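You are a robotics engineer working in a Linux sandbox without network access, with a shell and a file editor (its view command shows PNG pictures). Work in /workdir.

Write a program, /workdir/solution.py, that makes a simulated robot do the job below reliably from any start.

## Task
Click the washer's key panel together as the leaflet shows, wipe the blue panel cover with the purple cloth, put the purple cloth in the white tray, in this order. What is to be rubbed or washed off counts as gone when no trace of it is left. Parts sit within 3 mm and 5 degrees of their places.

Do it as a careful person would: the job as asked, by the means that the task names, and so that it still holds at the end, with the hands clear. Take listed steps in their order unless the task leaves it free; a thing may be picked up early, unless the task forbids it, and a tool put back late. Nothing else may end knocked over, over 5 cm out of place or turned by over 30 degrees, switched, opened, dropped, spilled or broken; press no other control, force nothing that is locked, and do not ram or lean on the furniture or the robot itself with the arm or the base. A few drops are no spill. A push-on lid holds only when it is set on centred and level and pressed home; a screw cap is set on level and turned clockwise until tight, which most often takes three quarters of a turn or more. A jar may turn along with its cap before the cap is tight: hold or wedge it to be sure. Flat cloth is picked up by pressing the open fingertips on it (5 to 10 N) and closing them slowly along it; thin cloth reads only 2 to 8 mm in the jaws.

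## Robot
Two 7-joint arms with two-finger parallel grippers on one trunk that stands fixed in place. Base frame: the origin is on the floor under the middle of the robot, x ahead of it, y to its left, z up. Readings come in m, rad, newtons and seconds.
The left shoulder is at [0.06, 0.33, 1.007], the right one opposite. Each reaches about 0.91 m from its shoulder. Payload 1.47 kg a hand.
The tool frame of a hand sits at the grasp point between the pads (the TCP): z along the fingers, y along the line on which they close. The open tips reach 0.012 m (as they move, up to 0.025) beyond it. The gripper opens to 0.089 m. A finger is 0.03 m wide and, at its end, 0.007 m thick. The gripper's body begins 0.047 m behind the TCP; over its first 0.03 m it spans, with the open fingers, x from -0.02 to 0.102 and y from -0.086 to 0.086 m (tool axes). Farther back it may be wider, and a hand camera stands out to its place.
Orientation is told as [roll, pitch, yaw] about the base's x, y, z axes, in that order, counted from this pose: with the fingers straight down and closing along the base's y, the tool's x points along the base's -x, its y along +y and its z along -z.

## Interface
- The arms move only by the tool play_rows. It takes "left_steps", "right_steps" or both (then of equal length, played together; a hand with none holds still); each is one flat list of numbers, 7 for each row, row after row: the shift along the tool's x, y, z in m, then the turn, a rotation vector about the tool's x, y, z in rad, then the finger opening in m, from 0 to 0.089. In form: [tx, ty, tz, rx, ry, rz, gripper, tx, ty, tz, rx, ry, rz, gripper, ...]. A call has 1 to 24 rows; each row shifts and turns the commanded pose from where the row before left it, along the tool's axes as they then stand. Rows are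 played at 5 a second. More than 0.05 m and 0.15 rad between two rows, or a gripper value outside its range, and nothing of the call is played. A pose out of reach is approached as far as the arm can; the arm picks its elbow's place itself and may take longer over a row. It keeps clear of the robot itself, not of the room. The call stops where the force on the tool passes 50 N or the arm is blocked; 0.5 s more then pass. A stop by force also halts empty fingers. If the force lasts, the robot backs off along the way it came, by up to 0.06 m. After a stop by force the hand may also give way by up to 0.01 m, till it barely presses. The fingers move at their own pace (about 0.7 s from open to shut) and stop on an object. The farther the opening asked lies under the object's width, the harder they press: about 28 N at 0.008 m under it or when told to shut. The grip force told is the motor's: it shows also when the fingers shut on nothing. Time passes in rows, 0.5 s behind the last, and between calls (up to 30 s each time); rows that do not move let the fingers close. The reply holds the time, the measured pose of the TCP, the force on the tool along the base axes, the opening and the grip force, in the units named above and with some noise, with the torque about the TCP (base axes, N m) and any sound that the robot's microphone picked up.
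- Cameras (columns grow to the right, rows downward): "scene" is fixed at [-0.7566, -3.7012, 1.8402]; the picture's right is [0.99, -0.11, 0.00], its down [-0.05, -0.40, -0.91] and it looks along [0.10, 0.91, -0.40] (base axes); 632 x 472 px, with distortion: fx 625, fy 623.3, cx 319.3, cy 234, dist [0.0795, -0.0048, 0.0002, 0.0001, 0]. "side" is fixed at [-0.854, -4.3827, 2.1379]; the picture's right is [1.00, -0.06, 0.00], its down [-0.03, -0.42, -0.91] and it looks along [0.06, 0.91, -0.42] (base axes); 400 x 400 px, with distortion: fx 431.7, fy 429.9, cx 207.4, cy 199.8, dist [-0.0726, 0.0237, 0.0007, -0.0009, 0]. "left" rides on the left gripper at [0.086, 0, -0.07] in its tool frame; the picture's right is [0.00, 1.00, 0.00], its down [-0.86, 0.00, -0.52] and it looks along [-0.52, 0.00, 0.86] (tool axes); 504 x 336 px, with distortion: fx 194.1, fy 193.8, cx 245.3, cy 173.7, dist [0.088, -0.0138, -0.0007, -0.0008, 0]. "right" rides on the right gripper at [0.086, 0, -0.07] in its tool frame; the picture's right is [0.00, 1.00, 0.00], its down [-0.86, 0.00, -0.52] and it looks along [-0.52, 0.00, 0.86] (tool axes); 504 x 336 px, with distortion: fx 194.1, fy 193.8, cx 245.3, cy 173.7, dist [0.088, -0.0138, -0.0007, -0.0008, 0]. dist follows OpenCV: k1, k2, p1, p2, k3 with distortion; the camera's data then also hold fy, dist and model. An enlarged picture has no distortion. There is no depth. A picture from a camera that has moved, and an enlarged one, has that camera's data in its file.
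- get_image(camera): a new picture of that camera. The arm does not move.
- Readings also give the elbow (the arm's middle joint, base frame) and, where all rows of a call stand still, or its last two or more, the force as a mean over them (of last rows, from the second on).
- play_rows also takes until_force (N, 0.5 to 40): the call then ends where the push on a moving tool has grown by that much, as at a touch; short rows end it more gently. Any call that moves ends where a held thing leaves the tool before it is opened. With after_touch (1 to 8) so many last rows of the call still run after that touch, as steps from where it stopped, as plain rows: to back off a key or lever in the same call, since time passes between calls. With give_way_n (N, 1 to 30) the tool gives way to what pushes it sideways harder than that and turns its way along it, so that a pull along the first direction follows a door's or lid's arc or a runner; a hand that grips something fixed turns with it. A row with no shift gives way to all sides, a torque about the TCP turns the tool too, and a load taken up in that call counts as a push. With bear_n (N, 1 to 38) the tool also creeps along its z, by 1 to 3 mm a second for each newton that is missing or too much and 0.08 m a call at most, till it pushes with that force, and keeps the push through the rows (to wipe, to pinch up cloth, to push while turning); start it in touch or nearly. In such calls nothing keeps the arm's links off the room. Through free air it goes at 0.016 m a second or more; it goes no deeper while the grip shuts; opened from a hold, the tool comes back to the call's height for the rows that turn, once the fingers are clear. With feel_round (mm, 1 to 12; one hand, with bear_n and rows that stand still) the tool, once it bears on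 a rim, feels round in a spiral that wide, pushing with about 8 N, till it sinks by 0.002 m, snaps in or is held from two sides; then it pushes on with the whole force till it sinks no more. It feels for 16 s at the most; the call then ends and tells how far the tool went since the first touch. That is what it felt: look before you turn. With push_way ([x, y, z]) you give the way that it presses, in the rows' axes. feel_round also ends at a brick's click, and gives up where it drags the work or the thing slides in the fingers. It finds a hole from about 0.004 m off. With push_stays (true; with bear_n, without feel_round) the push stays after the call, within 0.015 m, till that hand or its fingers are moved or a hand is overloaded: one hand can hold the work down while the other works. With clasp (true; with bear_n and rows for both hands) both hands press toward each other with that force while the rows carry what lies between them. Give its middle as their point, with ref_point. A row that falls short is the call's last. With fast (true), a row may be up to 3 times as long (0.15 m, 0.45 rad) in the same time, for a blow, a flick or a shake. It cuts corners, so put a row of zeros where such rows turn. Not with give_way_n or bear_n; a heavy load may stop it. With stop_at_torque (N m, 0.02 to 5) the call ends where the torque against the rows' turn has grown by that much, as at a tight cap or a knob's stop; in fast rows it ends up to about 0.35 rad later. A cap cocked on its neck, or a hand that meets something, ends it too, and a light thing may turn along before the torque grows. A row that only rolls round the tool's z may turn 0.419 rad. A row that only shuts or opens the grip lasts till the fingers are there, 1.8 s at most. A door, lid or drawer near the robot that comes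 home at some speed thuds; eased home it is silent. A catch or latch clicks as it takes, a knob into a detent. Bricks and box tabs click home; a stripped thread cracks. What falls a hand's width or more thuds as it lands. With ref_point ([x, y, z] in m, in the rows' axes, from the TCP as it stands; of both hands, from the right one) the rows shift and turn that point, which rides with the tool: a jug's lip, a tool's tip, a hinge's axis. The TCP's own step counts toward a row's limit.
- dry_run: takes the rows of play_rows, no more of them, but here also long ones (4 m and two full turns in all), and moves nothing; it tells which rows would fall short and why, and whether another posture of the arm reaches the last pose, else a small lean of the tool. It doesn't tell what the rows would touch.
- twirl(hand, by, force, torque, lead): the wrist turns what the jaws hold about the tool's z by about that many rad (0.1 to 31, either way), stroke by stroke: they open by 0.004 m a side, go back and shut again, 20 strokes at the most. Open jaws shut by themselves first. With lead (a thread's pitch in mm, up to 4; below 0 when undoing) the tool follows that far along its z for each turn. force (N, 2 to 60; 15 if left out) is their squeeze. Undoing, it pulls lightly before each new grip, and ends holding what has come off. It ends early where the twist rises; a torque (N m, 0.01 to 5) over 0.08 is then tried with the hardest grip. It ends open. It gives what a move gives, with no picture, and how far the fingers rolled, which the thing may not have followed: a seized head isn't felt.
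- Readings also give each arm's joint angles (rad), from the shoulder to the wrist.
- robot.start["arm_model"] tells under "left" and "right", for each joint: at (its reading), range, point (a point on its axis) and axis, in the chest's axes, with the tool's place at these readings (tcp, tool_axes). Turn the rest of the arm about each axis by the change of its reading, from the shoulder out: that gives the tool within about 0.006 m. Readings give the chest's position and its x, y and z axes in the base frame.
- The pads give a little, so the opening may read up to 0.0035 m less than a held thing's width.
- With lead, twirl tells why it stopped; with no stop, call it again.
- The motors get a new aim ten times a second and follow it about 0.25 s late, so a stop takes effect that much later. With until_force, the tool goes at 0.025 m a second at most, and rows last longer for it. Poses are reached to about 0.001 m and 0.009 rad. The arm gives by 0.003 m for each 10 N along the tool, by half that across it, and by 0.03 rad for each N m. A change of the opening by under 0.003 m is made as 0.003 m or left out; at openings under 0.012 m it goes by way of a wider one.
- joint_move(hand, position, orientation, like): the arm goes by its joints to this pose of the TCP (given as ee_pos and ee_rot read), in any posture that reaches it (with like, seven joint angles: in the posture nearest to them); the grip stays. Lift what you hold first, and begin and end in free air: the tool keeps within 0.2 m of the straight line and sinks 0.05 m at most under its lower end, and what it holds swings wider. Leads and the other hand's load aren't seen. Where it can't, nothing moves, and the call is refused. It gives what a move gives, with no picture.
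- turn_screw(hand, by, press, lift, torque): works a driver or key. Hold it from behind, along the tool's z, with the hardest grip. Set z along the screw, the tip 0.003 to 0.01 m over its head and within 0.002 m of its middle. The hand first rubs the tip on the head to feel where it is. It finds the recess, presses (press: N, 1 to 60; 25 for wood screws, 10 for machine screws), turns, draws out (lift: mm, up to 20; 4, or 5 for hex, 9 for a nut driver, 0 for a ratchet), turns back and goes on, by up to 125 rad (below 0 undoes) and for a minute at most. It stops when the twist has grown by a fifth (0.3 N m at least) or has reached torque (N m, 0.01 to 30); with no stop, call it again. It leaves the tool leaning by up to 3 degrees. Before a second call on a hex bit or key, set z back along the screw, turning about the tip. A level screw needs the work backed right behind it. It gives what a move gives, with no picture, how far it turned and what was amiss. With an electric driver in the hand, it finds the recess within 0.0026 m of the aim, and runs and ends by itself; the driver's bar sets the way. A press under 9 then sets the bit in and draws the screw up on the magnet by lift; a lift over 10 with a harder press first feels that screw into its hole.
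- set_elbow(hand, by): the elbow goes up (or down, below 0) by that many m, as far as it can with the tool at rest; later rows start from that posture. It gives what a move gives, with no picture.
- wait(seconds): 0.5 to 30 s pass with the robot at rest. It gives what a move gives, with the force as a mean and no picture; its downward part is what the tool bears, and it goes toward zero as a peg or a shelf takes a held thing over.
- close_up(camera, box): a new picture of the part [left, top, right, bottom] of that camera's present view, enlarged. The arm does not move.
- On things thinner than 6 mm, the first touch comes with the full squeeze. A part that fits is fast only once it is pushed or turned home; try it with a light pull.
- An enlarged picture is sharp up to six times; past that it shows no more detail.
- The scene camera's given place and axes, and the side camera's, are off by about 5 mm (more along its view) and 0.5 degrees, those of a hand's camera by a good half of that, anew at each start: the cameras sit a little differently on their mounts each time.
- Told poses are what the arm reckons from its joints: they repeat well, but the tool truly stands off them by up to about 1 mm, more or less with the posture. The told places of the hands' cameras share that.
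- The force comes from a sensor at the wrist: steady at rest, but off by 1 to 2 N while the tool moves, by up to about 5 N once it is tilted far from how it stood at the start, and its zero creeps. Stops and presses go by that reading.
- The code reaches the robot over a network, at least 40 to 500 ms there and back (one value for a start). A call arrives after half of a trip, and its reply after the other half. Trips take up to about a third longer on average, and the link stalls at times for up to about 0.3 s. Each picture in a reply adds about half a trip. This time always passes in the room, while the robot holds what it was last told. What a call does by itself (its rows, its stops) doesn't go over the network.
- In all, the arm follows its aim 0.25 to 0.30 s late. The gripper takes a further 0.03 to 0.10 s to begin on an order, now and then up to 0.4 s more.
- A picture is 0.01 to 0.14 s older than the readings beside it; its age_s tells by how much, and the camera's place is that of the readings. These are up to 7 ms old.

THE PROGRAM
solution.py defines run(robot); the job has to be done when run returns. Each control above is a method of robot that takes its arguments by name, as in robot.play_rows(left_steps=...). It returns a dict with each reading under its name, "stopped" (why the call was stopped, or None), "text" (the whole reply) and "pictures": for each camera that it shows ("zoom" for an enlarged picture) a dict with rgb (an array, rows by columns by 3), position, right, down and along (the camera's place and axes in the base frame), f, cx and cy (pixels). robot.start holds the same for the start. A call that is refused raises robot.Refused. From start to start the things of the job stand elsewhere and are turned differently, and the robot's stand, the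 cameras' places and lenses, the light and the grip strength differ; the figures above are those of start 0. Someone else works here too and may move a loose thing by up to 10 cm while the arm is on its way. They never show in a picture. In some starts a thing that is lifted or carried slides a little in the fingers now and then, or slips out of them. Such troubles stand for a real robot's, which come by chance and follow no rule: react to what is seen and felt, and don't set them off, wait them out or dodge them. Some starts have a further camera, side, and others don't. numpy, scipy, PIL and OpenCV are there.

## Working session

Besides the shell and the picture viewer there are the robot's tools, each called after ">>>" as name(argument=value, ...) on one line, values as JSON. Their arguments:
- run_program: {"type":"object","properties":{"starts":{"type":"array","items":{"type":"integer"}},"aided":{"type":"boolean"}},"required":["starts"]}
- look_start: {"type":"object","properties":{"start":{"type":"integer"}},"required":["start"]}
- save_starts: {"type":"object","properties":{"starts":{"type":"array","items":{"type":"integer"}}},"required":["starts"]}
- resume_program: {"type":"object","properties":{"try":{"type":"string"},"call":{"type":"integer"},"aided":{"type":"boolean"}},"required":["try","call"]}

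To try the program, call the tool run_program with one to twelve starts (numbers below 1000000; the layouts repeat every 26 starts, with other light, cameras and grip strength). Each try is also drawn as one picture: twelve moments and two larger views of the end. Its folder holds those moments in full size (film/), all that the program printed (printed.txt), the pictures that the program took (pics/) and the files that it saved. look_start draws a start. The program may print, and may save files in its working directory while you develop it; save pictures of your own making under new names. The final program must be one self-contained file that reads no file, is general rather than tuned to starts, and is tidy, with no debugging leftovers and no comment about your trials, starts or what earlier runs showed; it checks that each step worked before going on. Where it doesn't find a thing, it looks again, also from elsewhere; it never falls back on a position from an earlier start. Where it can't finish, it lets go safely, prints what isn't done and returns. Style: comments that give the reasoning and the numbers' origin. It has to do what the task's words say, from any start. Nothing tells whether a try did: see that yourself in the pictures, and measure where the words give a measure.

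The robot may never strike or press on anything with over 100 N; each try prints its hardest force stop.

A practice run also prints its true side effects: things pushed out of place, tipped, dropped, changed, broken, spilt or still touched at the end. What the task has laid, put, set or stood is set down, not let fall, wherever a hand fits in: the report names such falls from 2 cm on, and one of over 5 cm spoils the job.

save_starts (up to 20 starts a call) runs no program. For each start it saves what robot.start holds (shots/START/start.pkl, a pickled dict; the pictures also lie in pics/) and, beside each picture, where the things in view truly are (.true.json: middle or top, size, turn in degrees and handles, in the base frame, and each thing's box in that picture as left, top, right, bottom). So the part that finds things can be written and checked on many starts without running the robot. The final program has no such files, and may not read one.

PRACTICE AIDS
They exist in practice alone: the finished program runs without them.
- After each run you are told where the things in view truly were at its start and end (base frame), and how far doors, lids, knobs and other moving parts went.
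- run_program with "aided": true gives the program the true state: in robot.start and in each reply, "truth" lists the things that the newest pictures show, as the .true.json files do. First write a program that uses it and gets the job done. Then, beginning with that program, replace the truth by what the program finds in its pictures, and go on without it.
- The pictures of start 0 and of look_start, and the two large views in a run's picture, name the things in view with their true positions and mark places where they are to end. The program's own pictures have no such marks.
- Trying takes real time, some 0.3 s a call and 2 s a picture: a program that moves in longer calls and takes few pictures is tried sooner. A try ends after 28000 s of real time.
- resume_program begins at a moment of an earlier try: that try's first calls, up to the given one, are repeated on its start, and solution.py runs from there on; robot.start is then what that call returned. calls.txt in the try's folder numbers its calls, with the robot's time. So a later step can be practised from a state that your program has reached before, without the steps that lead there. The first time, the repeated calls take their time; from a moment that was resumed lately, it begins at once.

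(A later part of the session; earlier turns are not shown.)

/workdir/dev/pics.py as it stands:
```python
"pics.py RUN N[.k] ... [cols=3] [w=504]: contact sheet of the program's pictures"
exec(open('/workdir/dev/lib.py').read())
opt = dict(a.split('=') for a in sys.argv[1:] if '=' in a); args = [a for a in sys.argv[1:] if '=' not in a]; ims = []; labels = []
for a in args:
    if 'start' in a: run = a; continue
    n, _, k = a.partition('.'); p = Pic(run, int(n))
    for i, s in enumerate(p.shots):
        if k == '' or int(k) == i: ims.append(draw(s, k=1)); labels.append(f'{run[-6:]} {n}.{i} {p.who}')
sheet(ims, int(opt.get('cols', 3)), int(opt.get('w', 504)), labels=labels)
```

>>> run_program(starts=[1,38,39,40,41,42,43,44], aided=true)

```text
start 1: the program ran to its end; ended at 401 s after 249 calls; force stops 0; side effects: none; picture: runs/028_start1/film.png
truly, at the start (base frame, m): green circuit board middle [0.668, 0.113, 0.747], turned -87.0 degrees; black display block middle [0.76, -0.252, 0.746], turned -126.0 degrees; blue panel cover middle [0.572, 0.05, 0.747], turned -86.0 degrees; silver key cap middle [0.624, -0.27, 0.75], turned 175.0 degrees; silver key cap middle [0.661, -0.128, 0.75], turned 178.0 degrees; silver key cap middle [0.546, -0.228, 0.75], turned -179.0 degrees; silver key cap middle [0.671, -0.169, 0.75], turned -159.0 degrees; red key cap middle [0.649, -0.215, 0.75], turned 168.0 degrees; green key cap middle [0.558, -0.283, 0.75], turned 152.0 degrees; purple cloth middle [0.62, 0.382, 0.743], its own corners [[0.53, 0.426, 0.742], [0.531, 0.425, 0.745], [0.71, 0.421, 0.745], [0.709, 0.424, 0.742]], 56% lying open; panel tray top [0.86, 0.385, 0.744], turned -90.0 degrees; teal t-shirt middle [0.771, -0.689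, 0.742], its own corners (two of the hem, then the upper outer ends) [[0.565, -0.887, 0.742], [0.518, -0.557, 0.742], [0.85, -0.424, 0.743], [0.92, -0.923, 0.743]], the middle of its top edge [0.972, -0.661, 0.742], 100% lying open
truly, at the end (base frame, m): green circuit board middle [0.759, 0.051, 0.772], turned -90.0 degrees; black display block middle [0.759, 0.156, 0.776], turned -90.0 degrees; blue panel cover middle [0.572, 0.05, 0.747], turned -86.0 degrees; silver key cap middle [0.624, -0.27, 0.75], turned 175.0 degrees; red key cap middle [0.649, -0.215, 0.75], turned 168.0 degrees; purple cloth middle [0.62, 0.382, 0.743], its own corners [[0.53, 0.426, 0.742], [0.531, 0.425, 0.745], [0.71, 0.421, 0.745], [0.709, 0.424, 0.742]], 56% lying open; panel tray top [0.86, 0.385, 0.744], turned -90.0 degrees; beige panel shell middle [0.76, 0.052, 0.769], turned -90.0 degrees; white tray middle [0.86, 0.385, 0.755], turned -90.0 degrees; leaflet middle [0.995, -0.064, 0.873], turned -101.0 degrees
[89] Done: the board on its pins
[173]   the display is not seen on its header: once more
[207]   the black display is not to be found within the left hand's reach: once more
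[240]   the right arm cannot get where it should: once more
[272]   the right arm cannot get where it should: once more
[297]   the right arm cannot get where it should: once more
[324]   the right arm cannot get where it should: once more
[358]   the right arm cannot get where it should: once more
[401] Giving up: the black display is not to be found within the right hand's reach. Not done: the display on its header, the cover on the shell, the silver cap in hole 1, the silver cap in hole 2, the silver cap in hole 3, the silver cap in hole 4, the red cap in hole 5, the green cap in hole 6, the check of the caps, the cover wiped, the cloth in the tray.

start 38: the program ran to its end; ended at 458 s after 265 calls; force stops 0; side effects: none; picture: runs/028_start38/film.png
truly, at the start (base frame, m): green circuit board middle [0.662, 0.121, 0.747], turned -93.0 degrees; black display block middle [0.781, -0.289, 0.746], turned -59.0 degrees; blue panel cover middle [0.569, 0.092, 0.747], turned -86.0 degrees; silver key cap middle [0.611, -0.143, 0.75], turned 155.0 degrees; silver key cap middle [0.665, -0.153, 0.75], turned -171.0 degrees; silver key cap middle [0.595, -0.309, 0.75], turned 146.0 degrees; silver key cap middle [0.583, -0.259, 0.75], turned -159.0 degrees; red key cap middle [0.635, -0.207, 0.75], turned -163.0 degrees; green key cap middle [0.667, -0.355, 0.75], turned 170.0 degrees; purple cloth middle [0.62, 0.382, 0.743], its own corners [[0.53, 0.426, 0.742], [0.531, 0.425, 0.745], [0.71, 0.421, 0.745], [0.709, 0.424, 0.742]], 56% lying open; panel tray top [0.86, 0.385, 0.744], turned -90.0 degrees; beige panel shell middle [0.76, 0.05, 0.764], turned -90.0 degrees
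truly, at the end (base frame, m): green circuit board middle [0.761, 0.051, 0.772], turned -90.0 degrees; black display block middle [0.761, 0.155, 0.776], turned -90.0 degrees; blue panel cover middle [0.569, 0.092, 0.747], turned -86.0 degrees; silver key cap middle [0.611, -0.143, 0.75], turned 155.0 degrees; silver key cap middle [0.665, -0.153, 0.75], turned -171.0 degrees; silver key cap middle [0.595, -0.309, 0.75], turned 146.0 degrees; silver key cap middle [0.583, -0.259, 0.75], turned -159.0 degrees; red key cap middle [0.635, -0.207, 0.75], turned -163.0 degrees; green key cap middle [0.667, -0.355, 0.75], turned 170.0 degrees; purple cloth middle [0.62, 0.382, 0.743], its own corners [[0.53, 0.426, 0.742], [0.531, 0.425, 0.745], [0.71, 0.421, 0.745], [0.709, 0.424, 0.742]], 56% lying open; beige panel shell middle [0.761, 0.051, 0.769], turned -90.0 degrees; white tray middle [0.86, 0.385, 0.755], turned -90.0 degrees
[63]   the blue cover is not to be seen: once more
[132] Done: the board on its pins
[235]   the display is not seen on its header: once more
[266]   the fingers met something on the way to the black display: once more
[308]   the fingers met something on the way to the black display: once more
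[320]   the fingers met something on the way to the black display: once more
[372]   the black display is not to be found within the left hand's reach: once more
[408]   the right arm cannot get where it should: once more
[436]   the right arm cannot get where it should: once more
[458] Giving up: the black display is not to be found within the right hand's reach. Not done: the display on its header, the cover on the shell, the silver cap in hole 1, the silver cap in hole 2, the silver cap in hole 3, the silver cap in hole 4, the red cap in hole 5, the green cap in hole 6, the check of the caps, the cover wiped, the cloth in the tray.

start 39: the program ran to its end; ended at 484 s after 237 calls; force stops 0; side effects: none; picture: runs/028_start39/film.png
truly, at the start (base frame, m): green circuit board middle [0.677, 0.131, 0.747], turned -91.0 degrees; black display block middle [0.719, -0.253, 0.746], turned -82.0 degrees; blue panel cover middle [0.572, 0.057, 0.747], turned -93.0 degrees; silver key cap middle [0.563, -0.258, 0.75], turned -158.0 degrees; silver key cap middle [0.643, -0.213, 0.75], turned -150.0 degrees; silver key cap middle [0.552, -0.333, 0.75], turned 143.0 degrees; silver key cap middle [0.627, -0.277, 0.75], turned -165.0 degrees; red key cap middle [0.667, -0.119, 0.75], turned -159.0 degrees; green key cap middle [0.54, -0.206, 0.75], turned -156.0 degrees; purple cloth middle [0.62, 0.382, 0.743], its own corners [[0.53, 0.426, 0.742], [0.531, 0.425, 0.745], [0.71, 0.421, 0.745], [0.709, 0.424, 0.742]], 56% lying open; panel tray top [0.86, 0.385, 0.744], turned -90.0 degrees
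truly, at the end (base frame, m): green circuit board middle [0.76, 0.051, 0.772], turned -90.0 degrees; black display block middle [0.76, 0.156, 0.776], turned -90.0 degrees; blue panel cover middle [0.572, 0.057, 0.747], turned -93.0 degrees; silver key cap middle [0.643, -0.213, 0.75], turned -150.0 degrees; red key cap middle [0.667, -0.119, 0.75], turned -159.0 degrees; green key cap middle [0.54, -0.206, 0.75], turned -156.0 degrees; purple cloth middle [0.62, 0.382, 0.743], its own corners [[0.53, 0.426, 0.742], [0.531, 0.425, 0.745], [0.71, 0.421, 0.745], [0.709, 0.424, 0.742]], 56% lying open; panel tray top [0.86, 0.385, 0.744], turned -90.0 degrees; beige panel shell middle [0.761, 0.052, 0.769], turned -90.0 degrees; white tray middle [0.86, 0.385, 0.755], turned -90.0 degrees; leaflet middle [1.008, 0.03, 0.873], turned -97.0 degrees
[123] Done: the board on its pins
[227]   the display is not seen on its header: once more
[270]   the black display is not to be found within the left hand's reach: once more
[303]   the right arm cannot get where it should: once more
[328]   the right arm cannot get where it should: once more
[364]   the black display is not to be found within the right hand's reach: once more
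[398]   the right arm cannot get where it should: once more
[451]   the fingers met something on the way to the black display: once more
[484] Giving up: the right arm cannot get where it should. Not done: the display on its header, the cover on the shell, the silver cap in hole 1, the silver cap in hole 2, the silver cap in hole 3, the silver cap in hole 4, the red cap in hole 5, the green cap in hole 6, the check of the caps, the cover wiped, the cloth in the tray.

start 40: the program ran to its end; ended at 1156 s after 599 calls; force stops 0; side effects: panel cloth is still touched; picture: runs/028_start40/film.png
truly, at the start (base frame, m): green circuit board middle [0.658, 0.096, 0.747], turned -90.0 degrees; black display block middle [0.733, -0.302, 0.746], turned -97.0 degrees; blue panel cover middle [0.576, 0.07, 0.747], turned -85.0 degrees; silver key cap middle [0.605, -0.159, 0.75], turned 157.0 degrees; silver key cap middle [0.67, -0.217, 0.75], turned -154.0 degrees; silver key cap middle [0.661, -0.39, 0.75], turned 177.0 degrees; silver key cap middle [0.638, -0.27, 0.75], turned 169.0 degrees; red key cap middle [0.561, -0.188, 0.75], turned 175.0 degrees; green key cap middle [0.644, -0.338, 0.75], turned -163.0 degrees; purple cloth middle [0.62, 0.382, 0.743], its own corners [[0.53, 0.426, 0.742], [0.531, 0.425, 0.745], [0.71, 0.421, 0.745], [0.709, 0.424, 0.742]], 56% lying open; panel tray top [0.86, 0.385, 0.744], turned -90.0 degrees; beige panel shell middle [0.76, 0.05, 0.764], turned -90.0 degrees
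truly, at the end (base frame, m): green circuit board middle [0.759, 0.049, 0.767], turned -90.0 degrees; black display block middle [0.759, 0.154, 0.769], turned -90.0 degrees; blue panel cover middle [0.76, 0.049, 0.772], turned -90.0 degrees; silver key cap middle [0.759, -0.051, 0.778], turned 171.0 degrees; silver key cap middle [0.759, 0.009, 0.778], turned -114.0 degrees; silver key cap middle [0.759, 0.039, 0.779], turned -130.0 degrees; silver key cap middle [0.759, -0.021, 0.778], turned -157.0 degrees; red key cap middle [0.759, -0.084, 0.778], turned -154.0 degrees; green key cap middle [0.759, -0.116, 0.778], turned -119.0 degrees; purple cloth middle [0.613, 0.33, 0.798], its own corners [[0.634, 0.335, 0.791], [0.586, 0.333, 0.773], [0.649, 0.351, 0.77], [0.617, 0.337, 0.784]], 15% lying open; white tray middle [0.86, 0.385, 0.755], turned -90.0 degrees; beige panel shell middle [0.76, 0.049, 0.764], turned -90.0 degrees
[90] Done: the board on its pins
[179] Done: the display on its header
[201]   the blue cover slipped out of the fingers: once more
[261] Done: the cover on the shell
[300] Done: the silver cap in hole 1
[345] Done: the silver cap in hole 2
[390] Done: the silver cap in hole 3
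[433] Done: the silver cap in hole 4
[473] Done: the red cap in hole 5
[514] Done: the green cap in hole 6
[519] Done: the check of the caps
[600]   the left arm cannot get where it should: once more
[678]   the left arm cannot get where it should: once more
[757]   the left arm cannot get where it should: once more
[835]   the left arm cannot get where it should: once more
[919]   the left arm cannot get where it should: once more
[996]   the left arm cannot get where it should: once more
[1078]   the left arm cannot get where it should: once more
[1156] Giving up: the left arm cannot get where it should. Not done: the cover wiped, the cloth in the tray.

start 41: the program ran to its end; ended at 381 s after 232 calls; force stops 0; side effects: none; picture: runs/028_start41/film.png
truly, at the start (base frame, m): green circuit board middle [0.654, 0.01, 0.747], turned -86.0 degrees; black display block middle [0.727, -0.29, 0.746], turned -90.0 degrees; blue panel cover middle [0.562, 0.047, 0.747], turned -95.0 degrees; silver key cap middle [0.6, -0.255, 0.75], turned 156.0 degrees; silver key cap middle [0.665, -0.204, 0.75], turned 159.0 degrees; silver key cap middle [0.721, -0.39, 0.75], turned 148.0 degrees; silver key cap middle [0.772, -0.24, 0.75], turned -170.0 degrees; red key cap middle [0.598, -0.199, 0.75], turned -164.0 degrees; green key cap middle [0.674, -0.247, 0.75], turned -163.0 degrees; purple cloth middle [0.62, 0.382, 0.743], its own corners [[0.53, 0.426, 0.742], [0.531, 0.425, 0.745], [0.71, 0.421, 0.745], [0.709, 0.424, 0.742]], 56% lying open; panel tray top [0.86, 0.385, 0.744], turned -90.0 degrees; teal t-shirt middle [0.771, -0.689, 0.742], its own corners (two of the hem, then the upper outer ends) [[0.565, -0.887, 0.742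], [0.518, -0.557, 0.742], [0.85, -0.424, 0.743], [0.92, -0.923, 0.743]], the middle of its top edge [0.972, -0.661, 0.742], 100% lying open; beige panel shell middle [0.76, 0.05, 0.764], turned -90.0 degrees
truly, at the end (base frame, m): green circuit board middle [0.761, 0.05, 0.772], turned -90.0 degrees; black display block middle [0.761, 0.155, 0.776], turned -90.0 degrees; blue panel cover middle [0.562, 0.047, 0.747], turned -95.0 degrees; purple cloth middle [0.62, 0.382, 0.743], its own corners [[0.53, 0.426, 0.742], [0.531, 0.425, 0.745], [0.71, 0.421, 0.745], [0.709, 0.424, 0.742]], 56% lying open; panel tray top [0.86, 0.385, 0.744], turned -90.0 degrees; beige panel shell middle [0.761, 0.051, 0.769], turned -90.0 degrees; white tray middle [0.86, 0.385, 0.755], turned -90.0 degrees; leaflet middle [1.005, -0.011, 0.873], turned -81.0 degrees
[103] Done: the board on its pins
[193]   the display is not seen on its header: once more
[233]   the fingers met something on the way to the black display: once more
[244]   the fingers met something on the way to the black display: once more
[255]   the fingers met something on the way to the black display: once more
[286]   the fingers met something on the way to the black display: once more
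[299]   the fingers met something on the way to the black display: once more
[339]   the black display is not to be found within the left hand's reach: once more
[381] Giving up: the right arm cannot get where it should. Not done: the display on its header, the cover on the shell, the silver cap in hole 1, the silver cap in hole 2, the silver cap in hole 3, the silver cap in hole 4, the red cap in hole 5, the green cap in hole 6, the check of the caps, the cover wiped, the cloth in the tray.

start 42: the program ran to its end; ended at 314 s after 214 calls; force stops 0; side effects: none; picture: runs/028_start42/film.png
truly, at the start (base frame, m): green circuit board middle [0.664, 0.06, 0.747], turned -93.0 degrees; black display block middle [0.77, -0.268, 0.746], turned -72.0 degrees; blue panel cover middle [0.574, 0.125, 0.747], turned -91.0 degrees; silver key cap middle [0.6, -0.141, 0.75], turned -157.0 degrees; silver key cap middle [0.689, -0.182, 0.75], turned 171.0 degrees; silver key cap middle [0.61, -0.317, 0.75], turned -150.0 degrees; silver key cap middle [0.648, -0.222, 0.75], turned 152.0 degrees; red key cap middle [0.702, -0.249, 0.75], turned 157.0 degrees; green key cap middle [0.685, -0.369, 0.75], turned -166.0 degrees; purple cloth middle [0.62, 0.382, 0.743], its own corners [[0.53, 0.426, 0.742], [0.531, 0.425, 0.745], [0.71, 0.421, 0.745], [0.709, 0.424, 0.742]], 56% lying open; panel tray top [0.86, 0.385, 0.744], turned -90.0 degrees
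truly, at the end (base frame, m): green circuit board middle [0.761, 0.051, 0.772], turned -90.0 degrees; black display block middle [0.761, 0.156, 0.776], turned -89.0 degrees; blue panel cover middle [0.574, 0.125, 0.747], turned -91.0 degrees; silver key cap middle [0.6, -0.141, 0.75], turned -157.0 degrees; silver key cap middle [0.689, -0.182, 0.75], turned 171.0 degrees; silver key cap middle [0.61, -0.317, 0.75], turned -150.0 degrees; silver key cap middle [0.648, -0.222, 0.75], turned 152.0 degrees; green key cap middle [0.685, -0.369, 0.75], turned -166.0 degrees; purple cloth middle [0.62, 0.382, 0.743], its own corners [[0.53, 0.426, 0.742], [0.531, 0.425, 0.745], [0.71, 0.421, 0.745], [0.709, 0.424, 0.742]], 56% lying open; panel tray top [0.86, 0.385, 0.744], turned -90.0 degrees; beige panel shell middle [0.761, 0.051, 0.769], turned -90.0 degrees; white tray middle [0.86, 0.385, 0.755], turned -90.0 degrees; leaflet middle [1.001, 0.024, 0.873], turned -84.0 degrees
[113] Done: the board on its pins
[201]   the display is not seen on its header: once more
[226]   the fingers met something on the way to the black display: once more
[236]   the fingers met something on the way to the black display: once more
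[246]   the fingers met something on the way to the black display: once more
[255]   the fingers met something on the way to the black display: once more
[265]   the fingers met something on the way to the black display: once more
[276]   the fingers met something on the way to the black display: once more
[314] Giving up: the fingers met something on the way to the black display. Not done: the display on its header, the cover on the shell, the silver cap in hole 1, the silver cap in hole 2, the silver cap in hole 3, the silver cap in hole 4, the red cap in hole 5, the green cap in hole 6, the check of the caps, the cover wiped, the cloth in the tray.

start 43: the program ran to its end; ended at 326 s after 217 calls; force stops 0; side effects: none; picture: runs/028_start43/film.png
truly, at the start (base frame, m): green circuit board middle [0.66, 0.096, 0.747], turned -92.0 degrees; black display block middle [0.754, -0.232, 0.746], turned -103.0 degrees; blue panel cover middle [0.562, 0.101, 0.747], turned -84.0 degrees; silver key cap middle [0.546, -0.148, 0.75], turned -145.0 degrees; silver key cap middle [0.656, -0.125, 0.75], turned -171.0 degrees; silver key cap middle [0.528, -0.309, 0.75], turned -178.0 degrees; silver key cap middle [0.584, -0.277, 0.75], turned -148.0 degrees; red key cap middle [0.673, -0.271, 0.75], turned -169.0 degrees; green key cap middle [0.699, -0.219, 0.75], turned -153.0 degrees; purple cloth middle [0.62, 0.382, 0.743], its own corners [[0.53, 0.426, 0.742], [0.531, 0.425, 0.745], [0.71, 0.421, 0.745], [0.709, 0.424, 0.742]], 56% lying open; panel tray top [0.86, 0.385, 0.744], turned -90.0 degrees
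truly, at the end (base frame, m): green circuit board middle [0.761, 0.05, 0.772], turned -90.0 degrees; black display block middle [0.761, 0.155, 0.776], turned -90.0 degrees; blue panel cover middle [0.562, 0.101, 0.747], turned -84.0 degrees; silver key cap middle [0.546, -0.148, 0.75], turned -145.0 degrees; silver key cap middle [0.656, -0.125, 0.75], turned -171.0 degrees; silver key cap middle [0.528, -0.309, 0.75], turned -178.0 degrees; silver key cap middle [0.584, -0.277, 0.75], turned -148.0 degrees; red key cap middle [0.673, -0.271, 0.75], turned -169.0 degrees; green key cap middle [0.699, -0.219, 0.75], turned -153.0 degrees; purple cloth middle [0.62, 0.382, 0.743], its own corners [[0.53, 0.426, 0.742], [0.531, 0.425, 0.745], [0.71, 0.421, 0.745], [0.709, 0.424, 0.742]], 56% lying open; panel tray top [0.86, 0.385, 0.744], turned -90.0 degrees; beige panel shell middle [0.761, 0.051, 0.769], turned -90.0 degrees; white tray middle [0.86, 0.385, 0.755], turned -90.0 degrees; leaflet middle [1.013, 0.009, 0.873], turned -104.0 degrees
[101] Done: the board on its pins
[186]   the display is not seen on its header: once more
[238]   the fingers met something on the way to the black display: once more
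[250]   the fingers met something on the way to the black display: once more
[285]   the fingers met something on the way to the black display: once more
[296]   the fingers met something on the way to the black display: once more
[306]   the fingers met something on the way to the black display: once more
[316]   the fingers met something on the way to the black display: once more
[326] Giving up: the fingers met something on the way to the black display. Not done: the display on its header, the cover on the shell, the silver cap in hole 1, the silver cap in hole 2, the silver cap in hole 3, the silver cap in hole 4, the red cap in hole 5, the green cap in hole 6, the check of the caps, the cover wiped, the cloth in the tray.

start 44: the program ran to its end; ended at 323 s after 183 calls; force stops 0; side effects: none; picture: runs/028_start44/film.png
truly, at the start (base frame, m): green circuit board middle [0.639, 0.088, 0.747], turned -87.0 degrees; black display block middle [0.749, -0.275, 0.746], turned -60.0 degrees; blue panel cover middle [0.556, 0.07, 0.747], turned -88.0 degrees; silver key cap middle [0.532, -0.217, 0.75], turned 163.0 degrees; silver key cap middle [0.627, -0.162, 0.75], turned 168.0 degrees; silver key cap middle [0.553, -0.325, 0.75], turned 176.0 degrees; silver key cap middle [0.534, -0.156, 0.75], turned -154.0 degrees; red key cap middle [0.644, -0.205, 0.75], turned -164.0 degrees; green key cap middle [0.679, -0.292, 0.75], turned 149.0 degrees; purple cloth middle [0.62, 0.382, 0.743], its own corners [[0.53, 0.426, 0.742], [0.531, 0.425, 0.745], [0.71, 0.421, 0.745], [0.709, 0.424, 0.742]], 56% lying open; panel tray top [0.86, 0.385, 0.744], turned -90.0 degrees; beige panel shell middle [0.76, 0.05, 0.764], turned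 -90.0 degrees
truly, at the end (base frame, m): green circuit board middle [0.761, 0.049, 0.767], turned -90.0 degrees; black display block middle [0.828, -0.339, 0.746], turned -62.0 degrees; blue panel cover middle [0.556, 0.07, 0.747], turned -88.0 degrees; silver key cap middle [0.532, -0.217, 0.75], turned 163.0 degrees; silver key cap middle [0.627, -0.162, 0.75], turned 168.0 degrees; red key cap middle [0.644, -0.205, 0.75], turned -164.0 degrees; green key cap middle [0.679, -0.292, 0.75], turned 149.0 degrees; purple cloth middle [0.62, 0.382, 0.743], its own corners [[0.53, 0.426, 0.742], [0.531, 0.425, 0.745], [0.71, 0.421, 0.745], [0.709, 0.424, 0.742]], 56% lying open; panel tray top [0.86, 0.385, 0.744], turned -90.0 degrees; leaflet middle [0.983, -0.043, 0.873], turned -95.0 degrees; teal t-shirt middle [0.771, -0.689, 0.742], its own corners (two of the hem, then the upper outer ends) [[0.565, -0.887, 0.742], [0.518, -0.557, 0.742], [0.85, -0.424, 0.743], [0.92, -0.923, 0.743]], the middle of its top edge [0.972, -0.661, 0.742], 100% lying open; beige panel shell middle [0.761, 0.05, 0.764], turned -90.0 degrees; white tray middle [0.86, 0.385, 0.755], turned -90.0 degrees
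[106] Done: the board on its pins
[140]   the jaws did not close on the black display: once more
[171]   the jaws did not close on the black display: once more
[192]   the right arm cannot get where it should: once more
[244]   the right arm cannot get where it should: once more
[265]   the right arm cannot get where it should: once more
[286]   the right arm cannot get where it should: once more
[305]   the right arm cannot get where it should: once more
[323] Giving up: the right arm cannot get where it should. Not done: the display on its header, the cover on the shell, the silver cap in hole 1, the silver cap in hole 2, the silver cap in hole 3, the silver cap in hole 4, the red cap in hole 5, the green cap in hole 6, the check of the caps, the cover wiped, the cloth in the tray.
```

```bash
cd /workdir && for s in 1 42 43 40; do echo == $s; grep -A5 "touch<lower_into_seat" runs/028_start$s/log.txt | awk '/touch<lower/{n++} n==2 && c++<6' | grep -v "fit \|PIC" | sed 's/  */ /g; s/\[ /[/g; s/ q=\[[^]]*\]//' | cut -c1-150; done; echo; awk '$2>=575 && $2<=602' runs/028_start40/log.txt | sed 's/  */ /g; s/\[ /[/g' | cut -c1-260;  awk '$2>=185 && $2<=215' runs/028_start40/log.txt | grep -v "refine<search" | sed 's/  */ /g; s/\[ /[/g; s/ q=\[[^]]*\]//' | cut -c1-200
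```

```text
== 1
 103 149.4 L touch<lower_into_seat n=11 p=[760. 152.3 798.8] a=[-90.2 20.2 0.2] d=[0. 0. 0.] gap=28.0 F=[-0.2 -0.4 0.4] e=0.32 stopped in row 10
 104 151.2 L jaws<release n=4 p=[759.7 152.3 798.5] a=[-90.1 20.2 0.1] d=[-0.3 0. -0.3] gap=29.6 F=[0. 0. -1.9] e=0.32
 105 153.8 L rise<fit_display n=10 p=[759.9 152.4 812.6] a=[-90.1 20.2 0.1] d=[-0.1 0.1 -0.2] gap=29.6 F=[0.2 -0.1 -1.9] e=0.31
 106 155.2 L travel<press_home n=4 p=[760.2 152.3 825.3] a=[-90.1 20.2 0.1] d=[0.2 -0. 0.1] gap=30.4 F=[0.1 -0.2 -0.3] e=0.31
 107 157.0 L travel<press_home n=6 p=[759.4 147. 813.5] a=[-89.6 20.2 -0.2] d=[-0. 0.4 0.3] gap=0.0 F=[0.3 -0.3 -0.2] e=0.31
 108 157.8 L press_home<fit_display n=1 p=[759.2 146.9 813.4] a=[-89.6 20.2 -0.2] d=[-0.2 0.1 0.1] gap=0.0 F=[0.1 -0.3 -0.3] e=0.31
== 42
 114 178.4 L touch<lower_into_seat n=11 p=[762.5 153.5 800. ] a=[-90.2 19.6 -0.1] d=[0. 0. 0.] gap=28.1 F=[0.1 0.3 -0.1] e=0.31 stopped in row 10
 115 179.8 L jaws<release n=4 p=[762.5 153.3 799.7] a=[-90. 19.4 -0.5] d=[0. -0.2 -0.3] gap=31.2 F=[-0.1 -0.1 -0.6] e=0.31
 116 182.4 L rise<fit_display n=10 p=[762.6 154. 813.2] a=[-90. 19.5 -0.5] d=[0.1 0.5 -0.8] gap=31.2 F=[0.4 0.1 -2. ] e=0.31
 117 183.7 L travel<press_home n=4 p=[762.6 153.8 825.1] a=[-90.1 19.5 -0.3] d=[0. 0. 0.4] gap=31.9 F=[0.2 0. -0.3] e=0.31
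 118 185.5 L travel<press_home n=6 p=[761.2 148.6 812.6] a=[-90.2 20.1 0.1] d=[0.1 -0. -0.2] gap=0.0 F=[0.6 -0.2 -0.5] e=0.31
 119 186.3 L press_home<fit_display n=1 p=[761.2 148.7 812.8] a=[-90.2 20.1 0.1] d=[0. 0.1 0.1] gap=0.0 F=[0.7 -0.2 -0.5] e=0.31
== 43
 105 163.4 L touch<lower_into_seat n=11 p=[760.6 150.9 799.2] a=[-90.2 20. 0.1] d=[0. 0. 0.] gap=28.0 F=[1.2 0. 1.2] e=0.31 stopped in row 9 
 106 165.2 L jaws<release n=4 p=[759.1 151. 798.6] a=[-90.2 20. 0. ] d=[-1.5 0.1 -0.6] gap=31.2 F=[1.2 -0.4 -0.5] e=0.31
 107 167.9 L rise<fit_display n=10 p=[760. 150.6 812.2] a=[-90.2 20. 0.1] d=[-0.6 -0.3 -1. ] gap=31.2 F=[1.1 -0.2 -1.1] e=0.31
 108 169.4 L travel<press_home n=4 p=[759.5 150.6 824.5] a=[-90.2 20. 0.1] d=[-0.8 -0.1 -0.1] gap=31.2 F=[0.9 -0.2 -0.9] e=0.31
 109 171.2 L travel<press_home n=6 p=[759.6 146.1 813. ] a=[-90. 20.1 0.1] d=[-0.4 0.3 0.6] gap=0.0 F=[0.9 -0.2 0.8] e=0.31
 110 172.1 L press_home<fit_display n=1 p=[759.6 146.1 813.1] a=[-90. 20.1 0.2] d=[-0.2 0.2 0.4] gap=0.0 F=[0.8 -0.1 0.7] e=0.31
== 40
 108 153.1 L touch<lower_into_seat n=11 p=[761.6 153.5 797.1] a=[-90.3 20.2 -0. ] d=[0. 0. 0.] gap=27.9 F=[-0.8 0. 0.3] e=0.31 stopped in row 10
 109 154.9 L jaws<release n=4 p=[761.5 153.5 796.7] a=[-90.2 20.2 -0.2] d=[-0.1 0. -0.4] gap=30.9 F=[-1.6 0. -0.7] e=0.31
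 110 157.5 L rise<fit_display n=10 p=[762. 153.4 810.7] a=[-90.3 20.2 -0.1] d=[0.4 -0.1 -0.4] gap=31.3 F=[-0.5 0.1 -0.4] e=0.31
 111 158.8 L travel<press_home n=4 p=[761.5 153.4 824.5] a=[-90.3 20.2 -0.1] d=[-0.3 -0. 0.4] gap=31.3 F=[-0.6 -0.1 -0.2] e=0.31
 112 160.6 L travel<press_home n=6 p=[760.4 148.8 811.4] a=[-89.8 20.2 -0.1] d=[0. 0.1 0.2] gap=0.0 F=[-0.8 0. -0.2] e=0.31
 113 161.4 L press_home<fit_display n=1 p=[760.5 148.8 811.5] a=[-89.8 20.2 -0.1] d=[0.1 0.1 0.2] gap=0.0 F=[-0.8 0.1 -0.3] e=0.31

 385 575.3 L wipe<insist n=44 p=[772.1 88.2 814.9] a=[-90.4 24.7 0.7] d=[-3.3 -127.9 2.9] gap=6.3 F=[-1. 1.9 4.2] q=[0.1 1.3 0.3 0.5 0.1 1.3 -1.4] e=0.28 left hand out of reach, approached as far as the arm can: row 1 (row 1: the arm is stretched; short by 0.0
 386 576.6 L bear<wipe n=4 p=[771.8 88.4 814.7] a=[-90.5 24.8 0.9] d=[-3. -127.9 4.4] gap=6.3 F=[-0.4 1. 5.2] q=[0.1 1.3 0.3 0.5 0.1 1.2 -1.4] e=0.28
 388 580.4 L wipe<insist n=45 p=[745.7 -16. 818.6] a=[-90.3 24.6 1.2] d=[-5.7 -232.2 8.3] gap=6.3 F=[-2.7 4.9 10. ] q=[0.3 1.4 0.4 0.4 -0. 1.2 -1.2] e=0.23 left hand out of reach, approached as far as the arm can: row 1 (row 1: the arm is stretched; short by 0
 389 581.8 L rise<wipe n=8 p=[741.5 -19.2 849.9] a=[-90.5 25. 0.9] d=[-9.9 -235.4 -60.4] gap=6.3 F=[-1.4 -0.2 -0.5] q=[0.3 1.3 0.4 0.4 -0. 1.3 -1.2] e=0.23 left hand out of reach, approached as far as the arm can: row 3 (row 3: the arm is stretched; short by 0
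 391 588.2 L withdraw<insist n=26 p=[621.5 379.2 871. ] a=[-89.7 -0.3 -0.3] d=[-0.7 -0.7 1.1] gap=6.3 F=[-0.5 -0.3 -0.2] q=[-0.3 0.4 0.3 1.8 -0.1 1. -1.6] e=0.37
 393 596.1 L touch<withdraw n=37 p=[622.3 380. 777.4] a=[-89.8 -0.3 -0.3] d=[0. 0. 0.] gap=6.3 F=[-0.6 0. 1.7] q=[-0.3 0.6 0.2 1.8 -0.2 0.8 -1.5] e=0.38 stopped in row 10
 394 597.7 L jaws<release n=4 p=[621. 380.3 776.5] a=[-89.8 -0.3 -0.3] d=[-1.3 0.3 -0.9] gap=16.4 F=[-0.6 -0.2 0.8] q=[-0.3 0.6 0.2 1.8 -0.2 0.7 -1.5] e=0.38
 395 599.9 L withdraw<insist n=8 p=[620.8 379.4 823.1] a=[-89.8 -0.3 -0.3] d=[-1.5 -0.6 -1. ] gap=16.4 F=[-0.2 -0.2 -0.1] q=[-0.3 0.5 0.2 1.8 -0.2 0.8 -1.5] e=0.37
 395 599.9 ##### the left arm cannot get where it should: once more
 130 185.7 L travel<survey n=7 p=[583.5 79.7 955.2] a=[-0. 31. 0.1] d=[0.4 -0.3 0.4] gap=88.8 F=[-0.2 0.2 0.2] e=0.26
 131 185.7 PIC 32 left survey<leads []
 132 190.0 L travel<find n=14 p=[571.6 126.7 827.9] a=[-84.8 30. -0.1] d=[-0.2 -0.5 0.3] gap=88.8 F=[-1.1 0.2 -0.3] e=0.28
 134 190.0 PIC 33 left find<fit_cover [(332, 504)]
 134 190.0 fit cover refine<find [575.8 70.6 738.7] [0.3 -0. -85. ] moved [-1. -0.8 -0.9] [0.3 -0. 0.1] share 0.93 weak 0.78 n 924
 134 190.0 fit cover refine<find [575.8 70.6 738.7] [0.1 -0. -85. ] moved [0. 0. -0.4] [0.1 -0. -0. ] share 0.93 weak 0.77 n 924
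 135 191.7 L take<fit_cover n=4 p=[572.5 103.5 790.9] a=[-84.8 30. -0.1] d=[-0.4 0.3 0.2] gap=74.8 F=[-0.9 0.2 -0.2] e=0.27
 136 193.5 L touch<take n=6 p=[572.5 103. 767. ] a=[-84.8 30. -0.1] d=[-0.2 -0.4 0.2] gap=74.8 F=[-1. 0.2 -0.2] e=0.27
 137 194.5 L take<fit_cover n=2 p=[572.3 103. 767.2] a=[-84.8 30. -0.1] d=[-0.4 -0.4 0.4] gap=74.8 F=[-1. 0.1 -0.2] e=0.27
 138 196.1 L jaws<take n=4 p=[572.3 103. 766.5] a=[-84.8 30. -0.1] d=[-0.4 -0.4 -0.3] gap=57.1 F=[-1.3 0. 0. ] e=0.26
 139 199.1 L carry<fit_cover n=19 p=[708.4 87.4 811.8] a=[-88.2 29.8 -0.5] d=[0. 0. 0.] gap=0.0 F=[-1.1 0.3 -0.2] e=0.26 stopped in row 12 (left hand): the held thing left the tool; the commanded pose
 140 200.7 L withdraw<insist n=5 p=[708.4 87.4 824.6] a=[-88.2 29.9 -0.4] d=[0. 0. 0.5] gap=0.0 F=[-1. 0.1 -0.3] e=0.26
 140 200.7 ##### the blue cover slipped out of the fingers: once more
 141 204.3 L travel<measure_shell n=15 p=[723. 49.2 849.8] a=[-0.1 31.2 -0.1] d=[0.4 0.1 -0.3] gap=88.8 F=[-0.3 0.2 0.3] e=0.12
 144 204.3 PIC 34 left measure_shell<fit_cover [(332, 504), (332, 504)]
 144 204.3 fit shell measure_shell<fit_cover [759.8 49.3 750.5] [-0. -0.1 -90. ] moved [-0.2 0. 0.1] [-0. -0.1 0. ] share 0.93 weak 0.54 n 1228
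 145 208.1 L travel<find n=14 p=[570.1 127.8 827.6] a=[-84.7 30. 0.1] d=[-0.6 -0.3 0.9] gap=88.8 F=[-0.9 0.1 -0.3] e=0.28
 147 208.1 PIC 35 left find<fit_cover [(332, 504)]
 147 208.1 fit cover refine<find [575.8 70.6 738.7] [0. 0. -85.] moved [0. 0. 0.] [0. 0. 0.] share 0.00 weak 0.00 n 0
 148 214.8 L travel<survey n=14 p=[583.5 80.1 954.5] a=[-0.1 30.9 -0.2] d=[0.4 0.1 -0.3] gap=88.8 F=[-0.2 0.4 0.4] e=0.26
 149 214.8 PIC 36 left survey<leads []
```

```bash
cd /workdir && for s in 42 43 38; do grep "PIC.*\(lower_into_seat<fit_display\|display_on_header\)" runs/028_start$s/log.txt | awk '{printf "%s:%s ", $4, $6}' | cut -c1-200; echo; done
```

```text
29:display_on_header<fit_display 31:lower_into_seat<fit_display 32:lower_into_seat<fit_display 33:display_on_header<fit_display 34:display_on_header<fit_display 39:display_on_header<fit_display 41:dis

26:display_on_header<fit_display 28:lower_into_seat<fit_display 29:display_on_header<fit_display 30:display_on_header<fit_display 40:display_on_header<fit_display 43:display_on_header<fit_display 49:d

29:display_on_header<fit_display 31:lower_into_seat<fit_display 32:lower_into_seat<fit_display 33:lower_into_seat<fit_display 34:display_on_header<fit_display 35:display_on_header<fit_display 42:displ
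```

```bash
cd /workdir && awk '$2>=555 && $2<=576' runs/028_start40/log.txt | sed 's/  */ /g; s/\[ /[/g' | cut -c1-420 | tail -6; python dev/pics.py 028_start40 36 37.0 028_start42 33.0 33.1 028_start44 25.0 27.0 cols=3 w=504; grep "PIC\|####" runs/028_start44/log.txt | sed -n '20,32p' | cut -c1-90
```

```text
 378 556.4 L touch<wipe n=15 p=[762.5 151.2 820.5] a=[-90.3 25.2 -0.1] d=[0. 0. 0.] gap=6.3 F=[-1.1 0.2 2. ] q=[0. 1.1 0.3 0.8 0.2 1.2 -1.5] e=0.32 stopped in row 11
 379 557.4 L wipe<insist n=2 p=[762. 150.9 820.4] a=[-90.3 25.2 -0.1] d=[-0.5 -0.3 -0.1] gap=6.3 F=[-0.6 0.4 1.9] q=[0. 1.1 0.3 0.9 0.2 1.2 -1.5] e=0.32
 380 559.0 L bear<wipe n=5 p=[761.1 151. 819.1] a=[-90.4 25.2 0.1] d=[-0.1 -0.5 2.5] gap=6.3 F=[-0.2 0.2 3.9] q=[0. 1.1 0.3 0.9 0.2 1.1 -1.5] e=0.32
 382 569.8 L wipe<insist n=48 p=[762.4 216.3 817.1] a=[-90.4 24.8 0. ] d=[0. 0.1 0.5] gap=6.3 F=[-1.1 0.1 1.1] q=[-0.1 1.1 0.3 0.9 0.2 1.2 -1.6] e=0.34
 383 571.4 L bear<wipe n=5 p=[761.6 216.1 815.3] a=[-90.5 24.8 0.3] d=[0.8 -0.3 3.3] gap=6.3 F=[-0.7 0.2 4.4] q=[-0.1 1.1 0.3 0.9 0.2 1.2 -1.6] e=0.35
 385 575.3 L wipe<insist n=44 p=[772.1 88.2 814.9] a=[-90.4 24.7 0.7] d=[-3.3 -127.9 2.9] gap=6.3 F=[-1. 1.9 4.2] q=[0.1 1.3 0.3 0.5 0.1 1.3 -1.4] e=0.28 left hand out of reach, approached as far as the arm can: row 1 (row 1: the arm is stretched; short by 0.008 m and 0.0 rad)
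  63   95.2 PIC 20 left lower_into_seat<fit_board []
  65   97.4 PIC 21 left lower_into_seat<fit_board []
  70  105.9 PIC 22 left find<fit_board []
  70  105.9 ##### Done: the board on its pins
  74  112.5 PIC 23 right free_spot<hand_over_display []
  76  115.3 PIC 24 right survey<leads []
  79  118.9 PIC 25 right find<hand_over_display [(332, 504)]
  83  123.1 PIC 26 right find<hand_over_display [(332, 504)]
  90  139.9 #####   the jaws did not close on the black display: once more
  93  145.9 PIC 27 right free_spot<hand_over_display []
  95  148.6 PIC 28 right survey<leads []
  98  152.3 PIC 29 right find<hand_over_display [(332, 504)]
 106  170.8 #####   the jaws did not close on the black display: once more
```

View /workdir/pics/a.png

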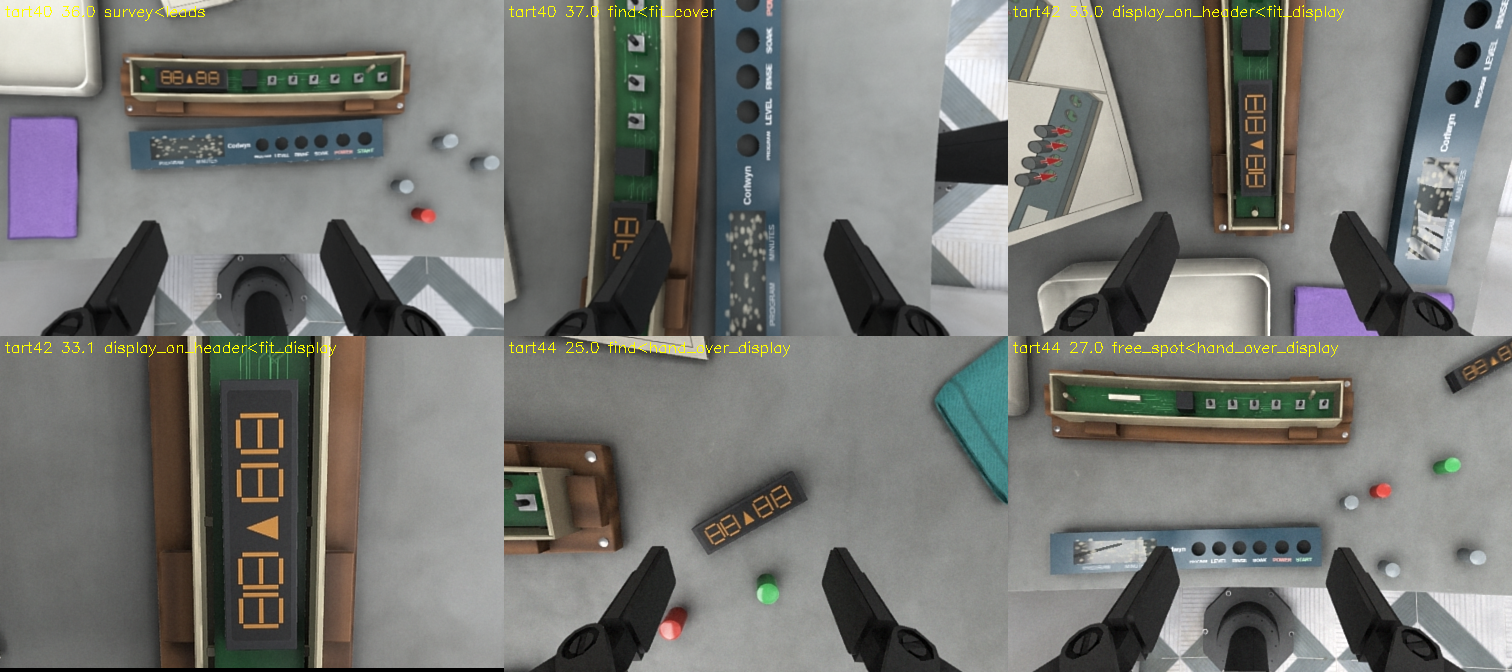

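```bash
cd /workdir && awk '$2<=75' runs/028_start38/log.txt | grep "PIC\|####\|fit" | sed 's/  */ /g; s/\[ /[/g' | awk '{ if ($3=="fit") {k++; if (k<3) print} else {k=0; print} }' | cut -c1-150 | head -40; python dev/pics.py 028_start38 7 8 9 12 cols=2 w=504
```

```text
 5 10.4 PIC 1 left survey<calibrate []
 5 10.4 fit cover refine<search [569.5 94.9 735.6] [1.6 -0.9 93.8] moved [-3.1 0.7 -4.4] [1.6 -0.9 -0. ] share 0.57 weak 0.00 n 372
 5 10.4 fit cover refine<search [570.1 94.8 737.6] [-0. -0.2 93.9] moved [0.1 -0.2 -2.4] [-0. -0.2 0.1] share 0.53 weak 0.00 n 345
 8 14.9 PIC 2 left calibrate<insist [(332, 504)]
 8 14.9 fit cover calibrate<insist [569.8 91.6 735.5] [0.3 0.1 -86.1] moved [3.9 -0.3 -0.3] [0.3 0.1 0. ] share 0.98 weak 0.89 n 1299
 11 18.5 PIC 3 left calibrate<insist [(332, 504)]
 11 18.5 fit cover calibrate<insist [568.7 94.9 735.8] [0.3 0.3 -86.3] moved [0.5 -1.1 -0. ] [0.3 0.3 -0.2] share 0.84 weak 0.57 n 1109
 14 21.8 PIC 4 left calibrate<insist [(332, 504)]
 14 21.8 fit cover calibrate<insist [568.7 95.1 735.7] [-0.3 0.4 -86.2] moved [0.4 -1.2 -0.1] [-0.3 0.4 -0.1] share 0.94 weak 0.77 n 1305
 17 25.2 PIC 5 left calibrate<insist [(332, 504)]
 17 25.2 fit cover calibrate<insist [566.2 94.3 735.3] [-0.3 0.2 -86.3] moved [1.1 -3.7 -0.5] [-0.3 0.2 -0.1] share 0.89 weak 0.75 n 1104
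 20 28.8 PIC 6 left calibrate<insist [(332, 504)]
 20 28.8 fit cover calibrate<insist [566.1 95.1 735.5] [-0.5 -0. -86.1] moved [0.2 -3.7 -0.3] [-0.5 -0. 0.1] share 0.95 weak 0.74 n 1284
 24 36.3 PIC 7 right survey<calibrate []
 24 36.3 fit cover refine<search [569.7 84.4 742. ] [-2.6 0.7 94.1] moved [2.4 0.2 2. ] [-2.6 0.7 0.2] share 0.70 weak 0.06 n 197
 24 36.3 fit cover refine<search [568.7 86.4 740.1] [-0. 0. 94.] moved [1.9 0.2 0.1] [-0. 0. -0.] share 0.69 weak 0.02 n 196
 26 42.7 PIC 8 right survey<calibrate []
 26 42.7 fit cover refine<search [568.5 91. 739.3] [1.9 0.5 94. ] moved [1.1 1.4 -0.7] [1.9 0.5 0.2] share 0.68 weak 0.00 n 291
 26 42.7 fit cover refine<search [569.6 91.7 742.4] [0. -0. 93.9] moved [0.5 -0.7 2.4] [0. -0. -0.1] share 0.62 weak 0.00 n 271
 28 49.1 PIC 9 right survey<calibrate []
 30 55.6 PIC 10 right survey<calibrate []
 32 62.7 PIC 11 right survey<calibrate []
 32 62.7 fit cover refine<search [568.2 90.2 738.7] [-0.4 -0.3 94. ] moved [-1.8 -0.1 -1.3] [-0.4 -0.3 0.2] share 0.53 weak 0.00 n 436
 32 62.7 fit cover refine<search [568.1 90.5 738.6] [-0. -0.1 94. ] moved [0.4 -0. -1.4] [-0. -0.1 -0. ] share 0.53 weak 0.00 n 441
 32 62.7 ##### the blue cover is not to be seen: once more
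 34 69.7 PIC 12 right survey<calibrate []
 34 69.7 fit cover refine<search [569.2 85. 740.2] [-0.6 0.2 94. ] moved [5.1 0.4 0.2] [-0.6 0.2 0.1] share 0.68 weak 0.02 n 185
 34 69.7 fit cover refine<search [569. 85.7 739.8] [0. 0. 93.9] moved [0.6 0. -0.2] [0. 0. -0.] share 0.69 weak 0.02 n 190
 37 74.0 PIC 13 right calibrate<insist [(332, 504)]
 37 74.0 fit cover calibrate<insist [566.3 91.8 738.5] [0.9 0.2 -86. ] moved [-9.9 -4. -3.3] [-4.6 2.7 -0.4] share 0.71 weak 0.45 n 881
```

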